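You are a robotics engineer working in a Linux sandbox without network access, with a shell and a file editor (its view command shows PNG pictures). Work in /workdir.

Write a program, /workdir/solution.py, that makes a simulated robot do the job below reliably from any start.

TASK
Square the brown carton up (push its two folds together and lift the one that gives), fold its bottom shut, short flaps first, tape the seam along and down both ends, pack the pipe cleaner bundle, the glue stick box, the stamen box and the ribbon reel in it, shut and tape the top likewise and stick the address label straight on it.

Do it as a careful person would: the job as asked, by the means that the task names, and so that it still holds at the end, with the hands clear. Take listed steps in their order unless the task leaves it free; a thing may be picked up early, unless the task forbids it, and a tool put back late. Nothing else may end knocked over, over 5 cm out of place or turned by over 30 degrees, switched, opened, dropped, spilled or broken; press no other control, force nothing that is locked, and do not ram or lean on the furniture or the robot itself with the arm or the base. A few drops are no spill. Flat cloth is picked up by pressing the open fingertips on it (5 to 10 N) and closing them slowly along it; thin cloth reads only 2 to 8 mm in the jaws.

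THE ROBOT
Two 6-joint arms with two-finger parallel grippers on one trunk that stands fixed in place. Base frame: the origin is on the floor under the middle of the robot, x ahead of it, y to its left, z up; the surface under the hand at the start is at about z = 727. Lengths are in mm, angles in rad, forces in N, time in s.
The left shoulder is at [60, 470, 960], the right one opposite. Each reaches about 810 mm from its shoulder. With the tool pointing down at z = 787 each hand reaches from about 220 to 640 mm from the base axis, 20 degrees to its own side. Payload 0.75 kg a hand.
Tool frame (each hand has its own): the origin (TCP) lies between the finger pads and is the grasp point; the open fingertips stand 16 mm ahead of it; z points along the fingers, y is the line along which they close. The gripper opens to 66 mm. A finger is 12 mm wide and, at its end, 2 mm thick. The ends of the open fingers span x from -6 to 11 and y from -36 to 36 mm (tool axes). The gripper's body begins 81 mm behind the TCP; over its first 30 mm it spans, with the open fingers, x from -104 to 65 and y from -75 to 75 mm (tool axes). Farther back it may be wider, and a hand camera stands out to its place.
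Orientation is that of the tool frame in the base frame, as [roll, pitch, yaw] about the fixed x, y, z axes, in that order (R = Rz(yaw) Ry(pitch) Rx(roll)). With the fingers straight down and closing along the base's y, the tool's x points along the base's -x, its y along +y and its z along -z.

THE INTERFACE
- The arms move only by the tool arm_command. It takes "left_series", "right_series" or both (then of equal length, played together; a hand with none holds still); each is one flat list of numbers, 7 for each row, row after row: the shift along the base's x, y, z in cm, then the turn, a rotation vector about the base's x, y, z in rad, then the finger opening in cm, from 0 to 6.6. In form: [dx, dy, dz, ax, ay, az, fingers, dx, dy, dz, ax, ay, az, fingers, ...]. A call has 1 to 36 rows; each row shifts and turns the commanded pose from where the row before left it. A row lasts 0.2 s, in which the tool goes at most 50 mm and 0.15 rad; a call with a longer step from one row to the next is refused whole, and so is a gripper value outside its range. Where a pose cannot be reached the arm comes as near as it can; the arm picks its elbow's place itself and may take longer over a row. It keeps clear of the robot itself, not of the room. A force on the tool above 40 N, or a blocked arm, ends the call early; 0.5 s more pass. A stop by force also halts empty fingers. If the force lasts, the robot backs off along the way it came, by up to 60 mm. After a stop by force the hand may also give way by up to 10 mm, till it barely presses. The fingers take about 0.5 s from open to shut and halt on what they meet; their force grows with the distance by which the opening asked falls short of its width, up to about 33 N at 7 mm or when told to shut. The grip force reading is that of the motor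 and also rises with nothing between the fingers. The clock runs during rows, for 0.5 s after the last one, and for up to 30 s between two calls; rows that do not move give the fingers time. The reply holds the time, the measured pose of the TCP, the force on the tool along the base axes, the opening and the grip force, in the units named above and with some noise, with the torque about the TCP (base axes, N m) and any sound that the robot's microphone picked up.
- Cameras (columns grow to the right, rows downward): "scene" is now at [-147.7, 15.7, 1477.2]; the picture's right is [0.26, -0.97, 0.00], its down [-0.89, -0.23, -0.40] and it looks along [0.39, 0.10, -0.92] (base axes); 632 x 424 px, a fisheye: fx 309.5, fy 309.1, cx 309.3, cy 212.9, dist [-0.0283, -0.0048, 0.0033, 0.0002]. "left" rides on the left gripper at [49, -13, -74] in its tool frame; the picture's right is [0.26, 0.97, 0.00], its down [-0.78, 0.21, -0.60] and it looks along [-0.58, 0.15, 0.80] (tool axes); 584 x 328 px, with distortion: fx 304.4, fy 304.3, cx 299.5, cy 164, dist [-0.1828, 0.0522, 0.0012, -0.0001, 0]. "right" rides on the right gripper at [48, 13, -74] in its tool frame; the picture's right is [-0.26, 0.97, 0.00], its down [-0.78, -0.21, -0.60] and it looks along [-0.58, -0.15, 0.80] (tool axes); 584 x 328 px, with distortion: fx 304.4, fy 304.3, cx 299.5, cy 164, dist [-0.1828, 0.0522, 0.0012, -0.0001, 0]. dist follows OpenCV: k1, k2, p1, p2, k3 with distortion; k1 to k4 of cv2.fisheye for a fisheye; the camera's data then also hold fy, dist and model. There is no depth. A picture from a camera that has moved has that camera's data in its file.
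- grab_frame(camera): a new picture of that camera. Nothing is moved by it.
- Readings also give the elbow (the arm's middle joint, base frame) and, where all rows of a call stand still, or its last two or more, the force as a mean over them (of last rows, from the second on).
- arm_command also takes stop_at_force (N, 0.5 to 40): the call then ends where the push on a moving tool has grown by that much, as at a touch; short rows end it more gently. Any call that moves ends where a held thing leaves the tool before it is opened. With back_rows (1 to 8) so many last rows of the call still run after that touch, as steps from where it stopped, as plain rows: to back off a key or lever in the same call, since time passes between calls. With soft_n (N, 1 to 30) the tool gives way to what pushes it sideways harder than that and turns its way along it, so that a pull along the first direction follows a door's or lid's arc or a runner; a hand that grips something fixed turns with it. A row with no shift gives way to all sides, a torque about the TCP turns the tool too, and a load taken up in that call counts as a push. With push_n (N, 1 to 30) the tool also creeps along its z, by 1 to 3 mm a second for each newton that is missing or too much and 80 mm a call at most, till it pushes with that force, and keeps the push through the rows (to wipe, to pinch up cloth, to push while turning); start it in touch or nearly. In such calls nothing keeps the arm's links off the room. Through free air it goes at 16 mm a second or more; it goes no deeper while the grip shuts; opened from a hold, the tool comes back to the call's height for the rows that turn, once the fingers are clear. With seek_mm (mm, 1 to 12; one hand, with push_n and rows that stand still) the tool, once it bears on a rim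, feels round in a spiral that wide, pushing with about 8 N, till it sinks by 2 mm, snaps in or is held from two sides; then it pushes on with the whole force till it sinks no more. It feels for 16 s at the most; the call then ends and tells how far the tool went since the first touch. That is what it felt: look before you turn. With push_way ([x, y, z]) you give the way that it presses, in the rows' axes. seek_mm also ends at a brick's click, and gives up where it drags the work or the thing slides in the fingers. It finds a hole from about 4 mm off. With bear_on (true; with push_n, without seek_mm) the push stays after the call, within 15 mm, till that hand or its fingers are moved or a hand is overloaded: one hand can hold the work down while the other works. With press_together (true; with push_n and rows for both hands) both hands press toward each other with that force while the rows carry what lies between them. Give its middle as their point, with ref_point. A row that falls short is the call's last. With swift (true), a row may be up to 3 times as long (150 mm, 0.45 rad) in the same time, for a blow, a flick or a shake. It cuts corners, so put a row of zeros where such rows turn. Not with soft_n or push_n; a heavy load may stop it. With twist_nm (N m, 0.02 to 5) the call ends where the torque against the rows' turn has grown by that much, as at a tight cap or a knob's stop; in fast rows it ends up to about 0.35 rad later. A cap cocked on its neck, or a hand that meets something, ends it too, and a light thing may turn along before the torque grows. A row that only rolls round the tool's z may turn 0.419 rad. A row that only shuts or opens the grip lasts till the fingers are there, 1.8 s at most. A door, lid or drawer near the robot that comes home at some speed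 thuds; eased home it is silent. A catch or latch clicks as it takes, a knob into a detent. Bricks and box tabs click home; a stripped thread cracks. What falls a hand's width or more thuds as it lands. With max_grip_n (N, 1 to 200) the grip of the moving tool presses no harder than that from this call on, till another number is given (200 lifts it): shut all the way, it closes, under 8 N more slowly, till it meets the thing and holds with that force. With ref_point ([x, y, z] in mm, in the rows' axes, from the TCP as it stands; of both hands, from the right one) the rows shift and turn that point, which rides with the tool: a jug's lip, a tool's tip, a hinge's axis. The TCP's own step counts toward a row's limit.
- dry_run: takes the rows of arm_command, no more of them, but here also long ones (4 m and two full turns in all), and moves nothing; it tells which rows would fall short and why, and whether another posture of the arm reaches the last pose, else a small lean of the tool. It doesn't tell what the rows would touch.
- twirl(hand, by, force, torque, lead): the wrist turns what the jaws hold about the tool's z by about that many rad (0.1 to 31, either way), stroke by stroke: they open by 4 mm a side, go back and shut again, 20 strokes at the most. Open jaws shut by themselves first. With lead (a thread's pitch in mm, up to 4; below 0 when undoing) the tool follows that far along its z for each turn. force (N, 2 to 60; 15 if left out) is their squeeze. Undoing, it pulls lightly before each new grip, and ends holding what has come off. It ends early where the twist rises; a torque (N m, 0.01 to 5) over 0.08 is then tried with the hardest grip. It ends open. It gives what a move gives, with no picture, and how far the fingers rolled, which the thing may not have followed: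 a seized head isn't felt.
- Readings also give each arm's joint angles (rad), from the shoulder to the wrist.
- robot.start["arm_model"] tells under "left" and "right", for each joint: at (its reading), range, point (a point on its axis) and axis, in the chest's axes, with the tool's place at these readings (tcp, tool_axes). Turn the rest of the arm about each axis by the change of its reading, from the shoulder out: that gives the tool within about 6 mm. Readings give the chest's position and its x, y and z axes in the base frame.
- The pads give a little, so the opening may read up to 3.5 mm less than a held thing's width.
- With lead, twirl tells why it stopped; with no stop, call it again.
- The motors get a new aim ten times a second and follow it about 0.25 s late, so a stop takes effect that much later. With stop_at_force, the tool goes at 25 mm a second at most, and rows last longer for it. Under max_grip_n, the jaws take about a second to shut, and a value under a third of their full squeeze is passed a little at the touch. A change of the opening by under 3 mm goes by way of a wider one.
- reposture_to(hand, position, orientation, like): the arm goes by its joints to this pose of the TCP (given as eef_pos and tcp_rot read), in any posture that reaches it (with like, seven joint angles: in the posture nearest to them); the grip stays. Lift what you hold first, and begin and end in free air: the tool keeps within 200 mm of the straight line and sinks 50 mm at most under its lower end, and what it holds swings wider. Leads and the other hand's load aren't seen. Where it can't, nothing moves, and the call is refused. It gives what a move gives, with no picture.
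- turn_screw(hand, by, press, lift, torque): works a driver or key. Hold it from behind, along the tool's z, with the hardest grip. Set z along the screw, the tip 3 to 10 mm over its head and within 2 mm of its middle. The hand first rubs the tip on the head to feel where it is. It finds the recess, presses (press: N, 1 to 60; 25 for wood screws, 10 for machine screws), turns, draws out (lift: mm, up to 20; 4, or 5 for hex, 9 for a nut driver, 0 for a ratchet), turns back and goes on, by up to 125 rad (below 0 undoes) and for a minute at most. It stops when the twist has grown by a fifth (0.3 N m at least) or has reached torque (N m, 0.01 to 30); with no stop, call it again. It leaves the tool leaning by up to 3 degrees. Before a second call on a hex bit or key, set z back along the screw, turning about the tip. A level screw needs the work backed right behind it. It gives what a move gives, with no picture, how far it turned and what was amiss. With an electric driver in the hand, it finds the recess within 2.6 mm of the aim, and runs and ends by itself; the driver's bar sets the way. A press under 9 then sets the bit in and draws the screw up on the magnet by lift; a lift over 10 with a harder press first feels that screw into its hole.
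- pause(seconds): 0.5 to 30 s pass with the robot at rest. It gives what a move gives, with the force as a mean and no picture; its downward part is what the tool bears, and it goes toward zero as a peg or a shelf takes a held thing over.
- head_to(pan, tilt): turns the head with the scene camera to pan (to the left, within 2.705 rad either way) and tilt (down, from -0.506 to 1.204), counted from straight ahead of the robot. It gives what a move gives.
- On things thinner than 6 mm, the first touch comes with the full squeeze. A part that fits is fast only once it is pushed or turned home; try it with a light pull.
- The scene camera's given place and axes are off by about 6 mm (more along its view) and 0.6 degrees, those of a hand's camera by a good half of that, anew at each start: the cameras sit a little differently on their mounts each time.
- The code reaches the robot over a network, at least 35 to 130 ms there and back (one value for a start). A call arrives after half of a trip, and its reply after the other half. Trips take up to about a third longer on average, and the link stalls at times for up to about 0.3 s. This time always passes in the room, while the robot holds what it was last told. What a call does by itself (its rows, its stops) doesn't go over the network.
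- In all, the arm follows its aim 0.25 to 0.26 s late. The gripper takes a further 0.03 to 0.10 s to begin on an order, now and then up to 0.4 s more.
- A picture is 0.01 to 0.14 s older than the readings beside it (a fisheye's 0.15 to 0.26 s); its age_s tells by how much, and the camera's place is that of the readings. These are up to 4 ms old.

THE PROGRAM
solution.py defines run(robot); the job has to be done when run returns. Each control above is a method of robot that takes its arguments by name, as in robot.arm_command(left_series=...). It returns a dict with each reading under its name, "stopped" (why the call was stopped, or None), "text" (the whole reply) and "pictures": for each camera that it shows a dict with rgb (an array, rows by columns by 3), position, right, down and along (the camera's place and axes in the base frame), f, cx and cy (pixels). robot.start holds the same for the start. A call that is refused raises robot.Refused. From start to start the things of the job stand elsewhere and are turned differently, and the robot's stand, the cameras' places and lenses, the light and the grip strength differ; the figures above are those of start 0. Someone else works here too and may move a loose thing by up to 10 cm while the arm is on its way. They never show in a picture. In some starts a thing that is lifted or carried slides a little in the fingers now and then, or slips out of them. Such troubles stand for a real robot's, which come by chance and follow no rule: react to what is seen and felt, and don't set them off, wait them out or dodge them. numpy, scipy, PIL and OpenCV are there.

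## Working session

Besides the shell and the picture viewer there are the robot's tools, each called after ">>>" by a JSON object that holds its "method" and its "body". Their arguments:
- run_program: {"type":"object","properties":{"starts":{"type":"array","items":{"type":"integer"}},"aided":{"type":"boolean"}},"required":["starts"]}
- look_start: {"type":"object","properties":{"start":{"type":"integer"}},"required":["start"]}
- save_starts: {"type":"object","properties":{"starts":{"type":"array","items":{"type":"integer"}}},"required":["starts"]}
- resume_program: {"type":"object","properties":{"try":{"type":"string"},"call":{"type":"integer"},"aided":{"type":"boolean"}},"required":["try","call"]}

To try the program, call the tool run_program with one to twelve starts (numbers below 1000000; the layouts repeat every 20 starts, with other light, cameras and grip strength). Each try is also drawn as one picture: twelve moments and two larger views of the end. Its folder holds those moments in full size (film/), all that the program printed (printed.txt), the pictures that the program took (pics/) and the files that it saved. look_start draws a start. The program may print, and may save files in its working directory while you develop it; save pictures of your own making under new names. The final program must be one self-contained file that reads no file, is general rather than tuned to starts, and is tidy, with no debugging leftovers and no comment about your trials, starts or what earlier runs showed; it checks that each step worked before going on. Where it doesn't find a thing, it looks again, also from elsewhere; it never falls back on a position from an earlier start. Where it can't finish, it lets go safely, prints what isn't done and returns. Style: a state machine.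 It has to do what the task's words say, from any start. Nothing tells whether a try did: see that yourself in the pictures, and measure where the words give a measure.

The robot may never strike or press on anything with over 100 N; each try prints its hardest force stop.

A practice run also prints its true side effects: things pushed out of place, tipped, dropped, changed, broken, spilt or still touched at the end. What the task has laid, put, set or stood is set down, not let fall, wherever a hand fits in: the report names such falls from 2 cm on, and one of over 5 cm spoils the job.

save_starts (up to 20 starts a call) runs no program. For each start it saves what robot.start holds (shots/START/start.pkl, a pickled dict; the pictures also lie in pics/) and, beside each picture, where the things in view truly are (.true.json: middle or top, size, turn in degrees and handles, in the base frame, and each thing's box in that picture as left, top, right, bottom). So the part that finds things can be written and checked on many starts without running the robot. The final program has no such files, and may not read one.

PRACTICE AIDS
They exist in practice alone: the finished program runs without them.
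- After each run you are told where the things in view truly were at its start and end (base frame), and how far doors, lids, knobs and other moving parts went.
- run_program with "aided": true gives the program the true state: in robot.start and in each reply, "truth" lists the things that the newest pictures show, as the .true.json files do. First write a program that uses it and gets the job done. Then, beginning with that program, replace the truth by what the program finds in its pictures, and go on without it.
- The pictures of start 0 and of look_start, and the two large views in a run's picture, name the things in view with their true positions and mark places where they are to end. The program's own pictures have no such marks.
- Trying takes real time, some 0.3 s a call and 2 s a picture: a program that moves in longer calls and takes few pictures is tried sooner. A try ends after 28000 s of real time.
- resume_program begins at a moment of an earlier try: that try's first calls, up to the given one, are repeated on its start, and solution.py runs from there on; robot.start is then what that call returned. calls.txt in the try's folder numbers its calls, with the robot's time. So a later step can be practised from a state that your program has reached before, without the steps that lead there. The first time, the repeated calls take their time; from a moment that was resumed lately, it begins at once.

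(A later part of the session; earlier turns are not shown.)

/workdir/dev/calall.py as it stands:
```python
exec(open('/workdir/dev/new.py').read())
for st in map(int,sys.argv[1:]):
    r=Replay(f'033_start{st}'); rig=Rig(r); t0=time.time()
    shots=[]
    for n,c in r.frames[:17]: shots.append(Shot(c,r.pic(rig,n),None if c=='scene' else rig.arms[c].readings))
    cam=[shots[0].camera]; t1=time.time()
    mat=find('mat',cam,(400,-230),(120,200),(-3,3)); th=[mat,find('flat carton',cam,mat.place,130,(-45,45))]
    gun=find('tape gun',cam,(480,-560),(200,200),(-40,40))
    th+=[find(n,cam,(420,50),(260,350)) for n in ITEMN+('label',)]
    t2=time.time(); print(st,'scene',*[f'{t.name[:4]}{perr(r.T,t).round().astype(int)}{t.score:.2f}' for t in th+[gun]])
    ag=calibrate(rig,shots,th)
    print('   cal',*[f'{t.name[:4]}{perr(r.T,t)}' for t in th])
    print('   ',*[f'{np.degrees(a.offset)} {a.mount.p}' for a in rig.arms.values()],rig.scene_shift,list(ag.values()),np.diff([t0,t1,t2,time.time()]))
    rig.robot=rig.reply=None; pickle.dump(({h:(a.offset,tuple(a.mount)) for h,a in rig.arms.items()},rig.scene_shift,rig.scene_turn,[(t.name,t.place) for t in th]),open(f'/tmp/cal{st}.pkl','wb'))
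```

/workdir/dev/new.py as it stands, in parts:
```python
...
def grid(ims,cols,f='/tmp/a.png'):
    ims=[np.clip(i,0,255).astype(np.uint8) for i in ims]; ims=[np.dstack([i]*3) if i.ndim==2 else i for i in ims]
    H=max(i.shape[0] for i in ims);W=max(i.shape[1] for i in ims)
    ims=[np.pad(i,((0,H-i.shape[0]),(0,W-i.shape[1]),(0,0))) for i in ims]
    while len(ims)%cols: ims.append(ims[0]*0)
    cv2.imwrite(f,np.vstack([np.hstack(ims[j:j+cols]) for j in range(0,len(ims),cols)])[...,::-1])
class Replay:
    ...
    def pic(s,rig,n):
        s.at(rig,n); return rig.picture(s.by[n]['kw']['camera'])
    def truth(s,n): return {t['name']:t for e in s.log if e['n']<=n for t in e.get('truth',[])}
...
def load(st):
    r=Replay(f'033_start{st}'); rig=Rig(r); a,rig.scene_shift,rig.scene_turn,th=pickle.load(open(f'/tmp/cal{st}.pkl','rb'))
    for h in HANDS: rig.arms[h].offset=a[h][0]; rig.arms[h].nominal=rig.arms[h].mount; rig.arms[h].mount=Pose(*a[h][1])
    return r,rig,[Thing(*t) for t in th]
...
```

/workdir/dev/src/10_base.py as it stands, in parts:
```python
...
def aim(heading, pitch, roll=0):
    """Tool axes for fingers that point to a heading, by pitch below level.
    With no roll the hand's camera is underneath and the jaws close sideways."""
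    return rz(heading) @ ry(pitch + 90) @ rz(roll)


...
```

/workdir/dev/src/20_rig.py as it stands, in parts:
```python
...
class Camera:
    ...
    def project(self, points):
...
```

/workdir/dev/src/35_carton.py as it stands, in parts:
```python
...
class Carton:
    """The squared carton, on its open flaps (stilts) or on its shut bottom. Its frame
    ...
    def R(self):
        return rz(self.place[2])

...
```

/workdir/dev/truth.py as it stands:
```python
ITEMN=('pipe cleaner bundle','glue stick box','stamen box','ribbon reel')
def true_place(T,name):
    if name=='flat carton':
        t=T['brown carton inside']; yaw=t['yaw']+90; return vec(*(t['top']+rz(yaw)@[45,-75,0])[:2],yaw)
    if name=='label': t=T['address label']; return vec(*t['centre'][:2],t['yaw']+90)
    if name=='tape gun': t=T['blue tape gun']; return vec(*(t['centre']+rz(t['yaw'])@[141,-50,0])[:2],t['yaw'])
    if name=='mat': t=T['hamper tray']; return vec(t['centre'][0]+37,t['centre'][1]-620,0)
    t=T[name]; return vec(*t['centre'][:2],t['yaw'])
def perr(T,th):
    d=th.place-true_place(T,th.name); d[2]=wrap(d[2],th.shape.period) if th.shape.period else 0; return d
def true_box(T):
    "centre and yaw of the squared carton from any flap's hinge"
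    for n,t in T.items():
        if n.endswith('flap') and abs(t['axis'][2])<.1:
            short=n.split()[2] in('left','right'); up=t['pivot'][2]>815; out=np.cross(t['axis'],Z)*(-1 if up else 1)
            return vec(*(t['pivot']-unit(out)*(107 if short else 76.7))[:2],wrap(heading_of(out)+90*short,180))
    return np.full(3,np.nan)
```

View /tmp/a.png

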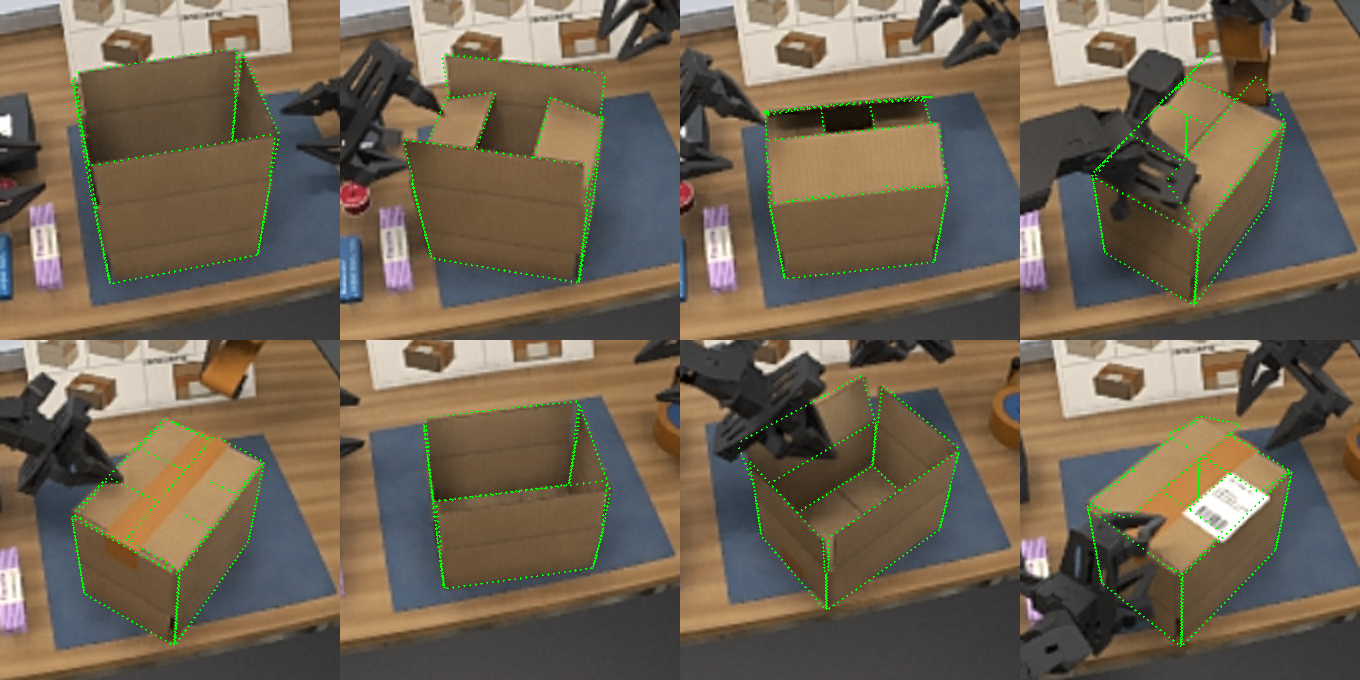

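```bash
cd /workdir/dev
cat > /tmp/t.py <<'E'
exec(open('/workdir/dev/new.py').read())
ims=[]
for st,k in ((1,1),(1,11),(1,12),(0,18),(9,1),(9,0)):
    r,rig,th=load(st); cam=r.pic(rig,r.frames[k][0]); im=cam.rgb.copy()*1.5
    for x,z,col in((146,833,(255,0,0)),(160,833,(0,255,0)),(160,813,(0,255,255))):
        P=np.array([(x,y,z) for y in range(-600,601,20)]+[(a,-600,z) for a in range(0,x,20)]); P=P[(P-cam.p)@cam.R[:,2]>20]
        for u in cam.project(P):
            if abs(u).max()<2000: cv2.circle(im,tuple(u.round().astype(int)),1,col,-1)
    ims.append(im[-328:])
grid(ims,3)
E
python3 /tmp/t.py
```

```text
(no output)
```

View /tmp/a.png

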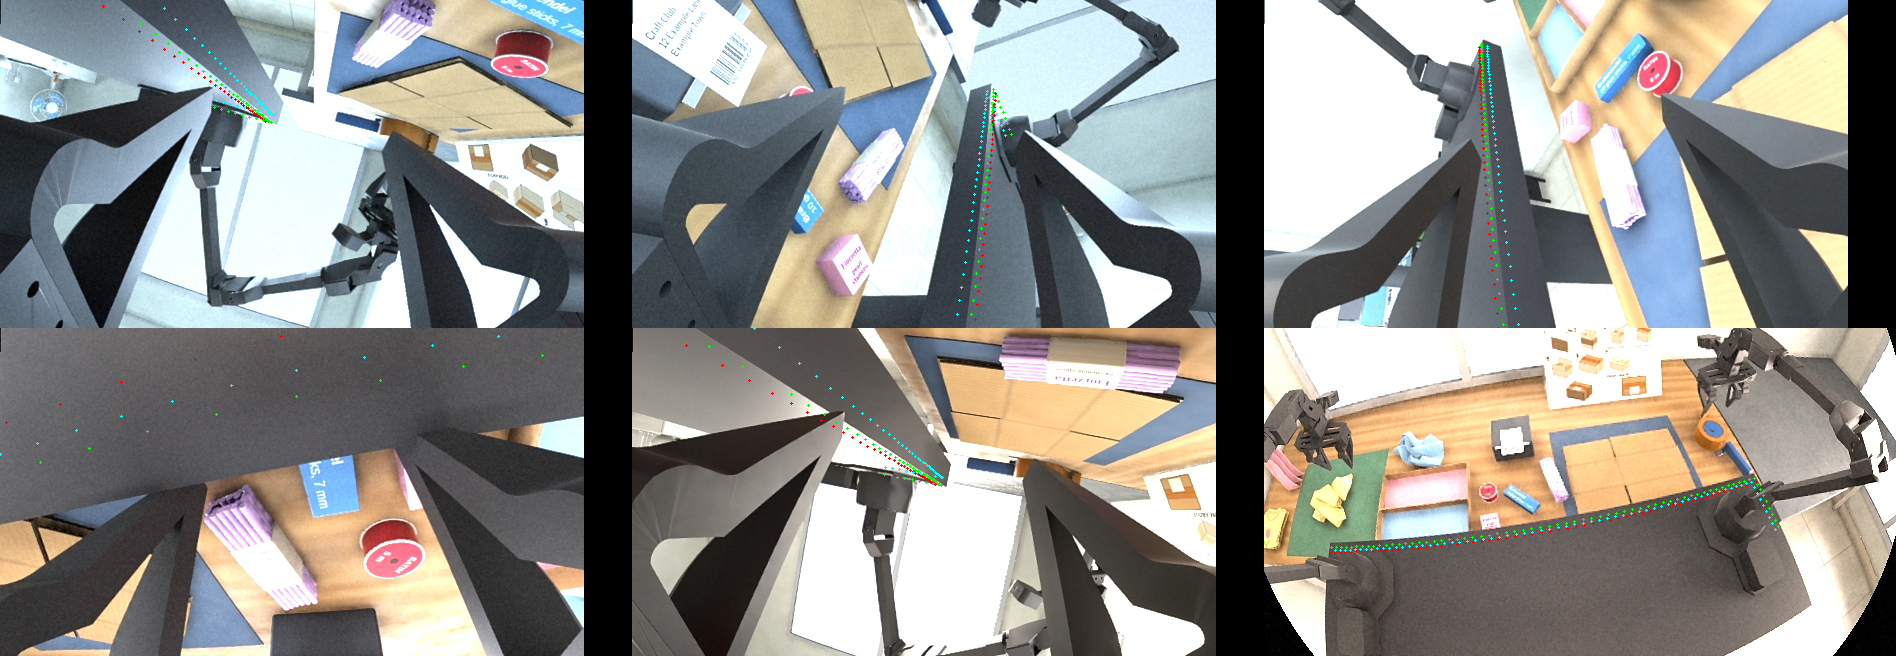

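```bash
cd /workdir; ls dev dev/src; wc -l dev/src/*.py
```

```text
dev:
all.py
base0.py
cal1.pkl
cal1.py
cal2.py
cal3.py
cal4.py
cal5.py
calall.py
e1.py
e2.py
e3.py
harness.py
lib.py
mk
mock.py
mock2.py
mont.py
new.py
ok_label.py
ok_long.py
ok_short.py
ok_square.py
ok_tape.py
ok_turn.py
pr
src
truth.py
vis.py
x_collect.py

dev/src:
10_base.py
20_rig.py
30_things.py
35_carton.py
  257 dev/src/10_base.py
  199 dev/src/20_rig.py
  217 dev/src/30_things.py
  102 dev/src/35_carton.py
  775 total
```

```bash
cd /workdir/dev; cat src/10_base.py src/20_rig.py
```

```text
"""Set up, tape, pack, shut and label a carton with two arms.

The job is a state machine (class Job). Every state looks before it acts and
checks its result; one that fails is tried again a few times. Lengths are in
mm and forces in N. Joint angles are in rad, all other angles in degrees.
"""
import copy
import itertools
import math
from collections import Counter, namedtuple

import cv2
import numpy as np
from scipy.optimize import least_squares
from scipy.spatial.transform import Rotation


class Trouble(Exception):
    """A step did not work."""


class OutOfReach(Trouble):
    """An arm cannot take a pose."""


class Stopped(Trouble):
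    """The robot ended a move early."""


# ---------------------------------------------------------------- geometry

X, Y, Z = np.eye(3)
ZERO = np.zeros(3)
Pose = namedtuple("Pose", "p R grip", defaults=(None,))


def vec(*values):
    return np.array(values, float)


def norm(v):
    return float(np.linalg.norm(v))


def unit(v):
    return np.asarray(v, float) / norm(v)


def sin(degrees):
    return math.sin(math.radians(degrees))


def cos(degrees):
    return math.cos(math.radians(degrees))


def rx(a):
    return np.array([[1, 0, 0], [0, cos(a), -sin(a)], [0, sin(a), cos(a)]])


def ry(a):
    return np.array([[cos(a), 0, sin(a)], [0, 1, 0], [-sin(a), 0, cos(a)]])


def rz(a):
    return np.array([[cos(a), -sin(a), 0], [sin(a), cos(a), 0], [0, 0, 1]])


def rotvec(matrix):
    return Rotation.from_matrix(matrix).as_rotvec()


def rotmat(vector):
    return cv2.Rodrigues(np.array(vector, float))[0]


def orthogonal(columns):
    u, _, v = np.linalg.svd(np.array(columns, float).T)
    return u @ v


def heading_of(v):
    return math.degrees(math.atan2(v[1], v[0]))


def wrap(angle, period=360):
    return (angle + period / 2) % period - period / 2


def at_height(point, z):
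    return vec(point[0], point[1], z)


def aim(heading, pitch, roll=0):
    """Tool axes for fingers that point to a heading, by pitch below level.
    With no roll the hand's camera is underneath and the jaws close sideways."""
    return rz(heading) @ ry(pitch + 90) @ rz(roll)


def reach(point, axes, grip=None, part=(0, 0, 16)):
    """The pose that brings a part of the hand, by default its tip, to a point."""
    return Pose(np.asarray(point, float) - axes @ part, axes, grip)


def shifted(pose, shift, grip=None):
    return Pose(pose.p + shift, pose.R, pose.grip if grip is None else grip)


# -------------------------------------------------------------------- arms

HANDS = ("left", "right")
SIDE = {"left": 1, "right": -1}
OPEN = 66
UPPER_ARM, FOREARM, HAND, CRANK = 305.94, 300.0, 199.8, 11.247
JOINT_RANGE = np.array([[-3.054, 3.054], [-1.815, 1.222], [0.035, 3.106],
                        [-3.054, 3.054], [-1.833, 2.199], [-3.054, 3.054]])
JOINT_STIFFNESS = vec(43, 265, 227, 78, 37, 10.4) * 1000
JOINT_FRICTION = vec(2.5, 3.7, 6, 3, 4.3, 2.7) / 1000
FRICTION_PER_SAG = vec(0, 0.52, 0.2, 0.2, 0, 0.3)
SAG_PER_LEVER = np.array([[0, 0, 0, 0], [11.6, 13, 0.6, 0], [0, 6, 2, 0],
                          [0, 0, 8, 0], [0, 0, 6.5, 0], [0, 0, 0, -3]]) / 1000
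HAND_CORNERS = np.array([[0, 36, 16], [0, -36, 16], [23, 75, -70], [23, -75, -70],
                         [-26, 75, -70], [-26, -75, -70], [0, 75, -105], [0, -75, -105],
                         [65, 0, -70], [65, 0, -110], [-104, 0, -100], [-104, 0, -140],
                         [0, 0, -200]], float)


class Arm:
    """One arm's kinematics and calibration, and what it was last told."""

    def __init__(self, name, shoulder):
        side = SIDE[name]
        self.name = name
        self.shoulder = shoulder
        self.signs = vec(-side, 1, 1, -side, 1, -side)
        self.offset = np.zeros(6)        # true joint angles less their readings
        self.mount = None                # the hand camera's pose in the tool frame
        self.readings = np.zeros(6)
        self.drive = np.zeros(6)         # the way each joint last turned, -1 to 1
        self.command = self.goal = None
        self.trims = 0
        self.grip = OPEN
        self.push = ZERO
        self.carry()

    def carry(self, weight=0.0, middle=ZERO, tip=(0, 0, 16), play=1.0):
        """Set the load, the point that presses, and how loosely it rolls in the jaws."""
        self.weight, self.middle, self.tip, self.play = weight, middle, vec(*tip), play

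    def chain(self, joints):
        """Joint axes, a point on each of them, and the tool's axes."""
        q = np.degrees(joints * self.signs)
        base = rz(q[0])
        elbow = self.shoulder + base @ ry(q[1] + CRANK) @ Z * UPPER_ARM
        fore = base @ ry(q[1] + q[2] - 90)
        wrist = elbow + fore[:, 0] * FOREARM
        hand = fore @ rx(q[3]) @ ry(q[4])
        axes = np.array([Z, base[:, 1], base[:, 1], fore[:, 0], hand[:, 1], hand[:, 0]])
        points = np.array([self.shoulder, self.shoulder, elbow, wrist, wrist, wrist])
        return axes * self.signs[:, None], points, hand @ rx(q[5]) @ ry(90)

    def forward(self, joints):
        _, points, tool = self.chain(joints)
        return Pose(points[-1] + tool[:, 2] * HAND, tool)

    def stretch(self, pose):
        return norm(pose.p - pose.R[:, 2] * HAND - self.shoulder)

    def inverse(self, pose, near=None):
        """Joint angles for a pose: with the wrist bent forward, or nearest to near."""
        wrist = pose.p - pose.R[:, 2] * HAND - self.shoulder
        span = norm(wrist)
        if not 100 < span < UPPER_ARM + FOREARM - 1:
            raise OutOfReach(f"the {self.name} arm does not reach {pose.p.round()}")
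        rise = math.acos((UPPER_ARM**2 + span**2 - FOREARM**2) / (2 * UPPER_ARM * span))
        bend = math.acos((UPPER_ARM**2 + FOREARM**2 - span**2) / (2 * UPPER_ARM * FOREARM))
        swing = heading_of(wrist)
        lift = math.degrees(math.acos(wrist[2] / span) - rise) - CRANK
        elbow = 180 - math.degrees(bend) + CRANK
        m = (rz(swing) @ ry(lift + elbow - 90)).T @ pose.R @ ry(-90)
        ways = [self.signs * [*np.radians([swing, lift, elbow]),
                              math.atan2(s * m[1, 0], -s * m[2, 0]),
                              s * math.acos(np.clip(m[0, 0], -1, 1)),
                              math.atan2(s * m[0, 1], s * m[0, 2])] for s in (1, -1)]
        return ways[0] if near is None else min(ways, key=lambda q: abs(q - near).max())

    def slack(self, joints):
        read = joints - self.offset
        return min((read - JOINT_RANGE[:, 0]).min(), (JOINT_RANGE[:, 1] - read).min())

    def can_reach(self, *poses, stretch=595):
        return all(110 < self.stretch(pose) < stretch and self.slack(self.inverse(pose)) > 0.06
                   for pose in poses)

    def pose(self):
        return self.forward(self.readings + self.offset)

    def lead(self, joints, drive, push):
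        """How far the soft joints have to be told beyond the angles wanted, to
        make up for their sag and friction and for the load, and to push."""
        axes, points, tool = self.chain(joints)
        links = np.array([(points[2] - points[0]) / UPPER_ARM,
                          (points[3] - points[2]) / FOREARM, tool[:, 2], tool[:, 0]])
        levers = np.outer(axes[:, 1], links[:, 0]) - np.outer(axes[:, 0], links[:, 1])
        sag = (levers * SAG_PER_LEVER).sum(1)
        friction = JOINT_FRICTION + abs(sag) * FRICTION_PER_SAG
        tcp = points[-1] + tool[:, 2] * HAND
        torque = (np.cross(axes, tcp + tool @ self.tip - points) @ push
                  + np.cross(axes, tcp + tool @ self.middle - points) @ Z * self.weight)
        torque[5] *= self.play
        return 0.85 * friction * drive - sag + torque / JOINT_STIFFNESS

    def resync(self):
        """Work out from the readings what the arm is being told."""
        self.push, self.trims, self.goal = ZERO, 0, self.pose()
        self.command = self.forward(self.readings + self.lead(self.readings, self.drive, ZERO))

    def trim(self):
        """After a move through free air, learn from what is left of the way."""
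        gain = max(0.3, 0.9 / (1 + self.trims))
        now = self.pose()
        self.trims += 1
        self.command = Pose(self.command.p + gain * (now.p - self.goal.p),
                            rotmat(gain * rotvec(now.R @ self.goal.R.T)) @ self.command.R)

    def row(self, pose, joints, before, push):
        """The row of arm_command that takes the hand one step on, to a true pose."""
        self.drive = np.clip(self.drive + (joints - before) / 0.004, -1, 1)
        told = self.forward(joints - self.offset + self.lead(joints, self.drive, push))
        shift, turn = told.p - self.command.p, rotvec(told.R @ self.command.R.T)
        shift *= 49 / max(49, norm(shift))
        turn *= 0.148 / max(0.148, norm(turn))
        self.command = Pose(self.command.p + shift, rotmat(turn) @ self.command.R)
        self.goal, self.grip, self.push = Pose(pose.p, pose.R), pose.grip, push
        return [float(v) for v in (*shift / 10, *turn, min(pose.grip / 10, 6.6))]

    def lowest(self, pose):
        return (pose.p[2] + np.vstack([HAND_CORNERS, self.tip]) @ pose.R[2]).min()

    def swing(self, target, count):
        """Poses to a target with the wrist's joints turning evenly and the wrist on a
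        straight line, raised where the hand would dip under its two ends."""
        first, last = self.inverse(self.goal, self.readings), self.inverse(target)
        poses = []
        for share in np.linspace(0, 1, count + 1)[1:]:
            axes = self.forward(first + share * (last - first)).R
            wrist = sum(k * (end.p - end.R[:, 2] * HAND)
                        for k, end in ((1 - share, self.goal), (share, target)))
            joints = self.inverse(Pose(wrist + axes[:, 2] * HAND, axes))
            joints[3:] = (first + share * (last - first))[3:]
            floor = (1 - share) * self.lowest(self.goal) + share * self.lowest(target)
            while self.lowest(self.forward(joints)) < floor - 3 and joints[1] > -1.5:
                joints[1] -= 0.01
            poses.append(self.forward(joints)._replace(grip=target.grip))
        return poses


# ----------------------------------------------------------------- cameras

# Colours as log(red / green), log(blue / green) and log(green / the table's green).
PALETTE = [("brown", 0.2, -0.32, 0.0), ("brown", 0.2, -0.28, -0.7), ("orange", 0.42, -0.78, -0.2),
           ("slate", -0.22, 0.21, -0.4), ("blue", -0.42, 0.34, -0.2), ("blue", -0.8, 0.42, -0.2),
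           ("pale", -0.2, 0.16, 0.35), ("lilac", 0.11, 0.24, 0.1), ("pink", 0.27, 0.11, 0.1),
           ("red", 0.8, 0.1, -0.7), ("white", 0.0, 0.0, 0.5), ("dark", -0.04, 0.04, -0.6),
           ("green", -0.3, -0.15, -0.3)]


class Camera:
    """A picture with the place and the lens of the camera that took it."""

    def __init__(self, picture):
        self.p = vec(*picture["position"])
        self.R = orthogonal([picture["right"], picture["down"], picture["along"]])
        self.given = Pose(self.p, self.R)
        self.focal = vec(picture["f"], picture["fy"])
        self.centre = vec(picture["cx"], picture["cy"])
        self.lens = vec(*picture["dist"])
        self.fisheye = picture["model"] == "fisheye"
        self.rgb = np.asarray(picture["rgb"], np.float32)
        self.clear = np.ones(self.rgb.shape[:2], np.float32)   # 0 where the robot is in the way
        smooth = cv2.GaussianBlur(self.rgb, (0, 0), 0.7)
        self.slopes = np.dstack(np.gradient(smooth[..., ::2], axis=(1, 0)))
        logs = np.log(smooth + 8)
        tint = np.dstack([logs[..., 0] - logs[..., 1], logs[..., 2] - logs[..., 1], logs[..., 1]])
        brown = (abs(tint[..., 0] - 0.2) < 0.13) & (abs(tint[..., 1] + 0.32) < 0.14)
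        usual = np.median(tint[brown], axis=0) if brown.mean() > 0.03 else vec(0.2, -0.32, 4.9)
        self.tint = (tint - usual + PALETTE[0][1:]).astype(np.float32)
        self.classes = np.argmin([((self.tint - entry[1:]) ** 2) @ (1, 1, 0.03)
                                  for entry in PALETTE], axis=0)

    def colour(self, names):
        """1 where the picture has one of these colours, else 0."""
        return np.float32([entry[0] in names.split() for entry in PALETTE])[self.classes] * self.clear

    def placed(self, position, axes):
        other = copy.copy(self)
        other.p, other.R = position, axes
        return other

    def project(self, points):
        v = (np.asarray(points, float) - self.p) @ self.R
        k = self.lens
        if self.fisheye:
            r = np.hypot(v[..., 0], v[..., 1]) + 1e-9
            t = np.arctan2(r, v[..., 2])
            flat = v[..., :2] * (t * np.polyval([*k[::-1], 1], t * t) / r)[..., None]
        else:
            depth = np.maximum(v[..., 2], 0.3 * np.hypot(v[..., 0], v[..., 1]) + 1e-9)
            x, y = v[..., 0] / depth, v[..., 1] / depth
            r2 = x * x + y * y
            scale = 1 + r2 * (k[0] + r2 * (k[1] + r2 * k[4]))
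            flat = np.stack([x * scale + 2 * k[2] * x * y + k[3] * (r2 + 2 * x * x),
                             y * scale + 2 * k[3] * x * y + k[2] * (r2 + 2 * y * y)], -1)
        return flat * self.focal + self.centre

    def hide(self, corners):
        """Mark what a convex body covers in the picture."""
        points = np.linspace(corners[:, None], corners[None], 7).reshape(-1, 3)
        v = (points - self.p) @ self.R
        points = points[v[:, 2] > 0.45 * np.hypot(v[:, 0], v[:, 1])]
        if len(points):
            hull = cv2.convexHull(self.project(points).astype(np.int32))
            cv2.fillConvexPoly(self.clear, hull, 0)
            cv2.polylines(self.clear, [hull], True, 0, 3 if self.fisheye else 21)


def sample(image, pixels):
    """The image's values at any array of pixel positions; zero outside it."""
    pixels = np.asarray(pixels, np.float32)
    count = pixels[..., 0].size
    grid = np.resize(pixels, (count // 1024 + 1, min(count, 1024), 2))
    values = cv2.remap(image, grid, None, cv2.INTER_LINEAR)
    return values.reshape(-1, *image.shape[2:])[:count].reshape(*pixels.shape[:-1],
                                                                *image.shape[2:])


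# ------------------------------------------------------------------- robot

FINGER = np.array([(x, y, z) for z, xs, ys in ((17, (-5, 11), (-1, 4)), (-20, (-10, 20), (1, 17)),
                                               (-50, (-15, 29), (3, 27)), (-75, (-5, 29), (4, 28)))
                   for x in xs for y in ys], float)
PLATFORM = np.array(list(itertools.product((-100, 146), (-600, 600), (-127,))), float)
BALL = np.array([unit(v) for v in itertools.product((-1, 0, 1), repeat=3) if sum(map(abs, v)) % 2])


class Rig:
    """The robot, moved by where its hands truly are."""

    def __init__(self, robot):
        self.robot = robot
        self.reply = robot.start
        self.heard = []
        self.scene_shift, self.scene_turn = ZERO, np.eye(3)
        self.chest = vec(*self.reply["chest position"]).round()
        self.arms = {hand: Arm(hand, self.chest + (60, 470 * SIDE[hand], 0)) for hand in HANDS}
        self.take(self.reply)
        for hand, arm in self.arms.items():
            arm.resync()
            camera = Camera(robot.start["pictures"][hand])
            arm.mount = Pose((camera.p - arm.goal.p) @ arm.goal.R, arm.goal.R.T @ camera.R)

    def take(self, reply):
        self.reply = reply
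        for hand, arm in self.arms.items():
            arm.readings = np.delete(vec(*reply[hand + "_joint angles"]), 2)
        for line in reply.get("text", "").splitlines():
            if line.startswith("heard:"):
                self.heard += line[6:].replace(",", " ").split()

    def width(self, hand):
        return self.reply[hand + "_grip_width"]

    def move(self, paths, step=35, turn=0.11, rows=1, hold=0, push=None, trim=False, **options):
        """Lead hands through poses on straight lines, by step mm and turn rad a row
        at most. push gives the force that a hand builds up on the way."""
        paths = {hand: [way] if isinstance(way, Pose) else way for hand, way in paths.items()}
        plans = self._divide(paths, step, turn, rows)
        steps = {}
        for hand, plan in plans.items():
            arm = self.arms[hand]
            joints = [arm.inverse(arm.goal, arm.readings)]
            for pose in plan:
                joints.append(arm.inverse(pose, joints[-1]))
                if arm.slack(joints[-1]) < min(0.02, arm.slack(joints[0])):
                    raise OutOfReach(f"the {hand} arm would run into a joint's stop")
            force = (push or {}).get(hand, arm.push)
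            forces = np.linspace(arm.push, force, len(plan) + 1)[1:]
            steps[hand] = list(zip(plan, joints[1:], joints, forces))
            steps[hand] += [(plan[-1], joints[-1], joints[-1], force)] * hold
        for start in range(0, max(map(len, steps.values())), 36):
            series = {hand + "_series": [v for s in some[start:start + 36]
                                         for v in self.arms[hand].row(*s)]
                      for hand, some in steps.items()}
            self.take(self.robot.arm_command(**series, **options))
            if self.reply["stopped"]:
                for hand in paths:
                    self.arms[hand].resync()
                raise Stopped(self.reply["stopped"])
        if trim:
            for hand in paths:
                self.arms[hand].trim()

    def _divide(self, paths, step, turn, rows):
        """One pose a row for each hand, all hands passing their n-th pose together."""
        plans = {hand: [self.arms[hand].goal._replace(grip=self.arms[hand].grip)] for hand in paths}
        for n in range(max(map(len, paths.values()))):
            legs = {hand: (plans[hand][-1], way[min(n, len(way) - 1)])
                    for hand, way in paths.items()}
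            count = math.ceil(max(max(rows, norm(b.p - a.p) / step, norm(rotvec(b.R @ a.R.T)) / turn)
                                  for a, b in legs.values()))
            for hand, (a, b) in legs.items():
                grip = a.grip if b.grip is None else b.grip
                about = rotvec(b.R @ a.R.T)
                plans[hand] += [Pose(a.p + k * (b.p - a.p), rotmat(k * about) @ a.R, grip)
                                for k in np.linspace(0, 1, count + 1)[1:]]
        return {hand: plan[1:] for hand, plan in plans.items()}

    def travel(self, targets, pace=0.125, **options):
        """Bring hands to other postures through free air."""
        arms = {hand: self.arms[hand] for hand in targets}
        count = 1
        for hand, arm in arms.items():
            way = [arm.goal] + arm.swing(targets[hand], 8)
            for a, b in zip(way, way[1:]):
                count = max(count, 8 * norm(rotvec(b.R @ a.R.T)) / pace,
                            8 * norm(b.p - a.p) / (330 * pace))
            change = arm.inverse(targets[hand]) - arm.readings
            count = max(count, abs(change).max() / (1.5 * pace))
        self.move({hand: arm.swing(targets[hand], math.ceil(count)) for hand, arm in arms.items()},
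                  step=48, turn=0.145, trim=True, **options)

    def locate(self, name, camera, readings=None):
        """The camera put where it truly was when its arm had these readings."""
        if name == "scene":
            return camera.placed(camera.given.p + self.scene_shift, self.scene_turn @ camera.given.R)
        arm = self.arms[name]
        tool = arm.forward((arm.readings if readings is None else readings) + arm.offset)
        return camera.placed(tool.p + tool.R @ arm.mount.p, tool.R @ arm.mount.R)

    def picture(self, name):
        """A new picture, with the camera where it truly is and the robot masked out."""
        camera = self.locate(name, Camera(self.robot.grab_frame(camera=name)["pictures"][name]))
        camera.hide(self.chest + PLATFORM)
        for hand, arm in self.arms.items():
            tool = arm.pose()
            for side in (1, -1):
                finger = (FINGER + Y * self.width(hand) / 2) * (1, side, 1)
                camera.hide(tool.p + finger @ tool.R.T)
            if hand != name:
                camera.hide(tool.p + HAND_CORNERS[2:] @ tool.R.T)
                joints = arm.chain(arm.readings + arm.offset)[1]
                for ends in (joints[1:3], joints[2:4]):
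                    camera.hide((ends[:, None] + 42 * BALL).reshape(-1, 3))
        return camera
```

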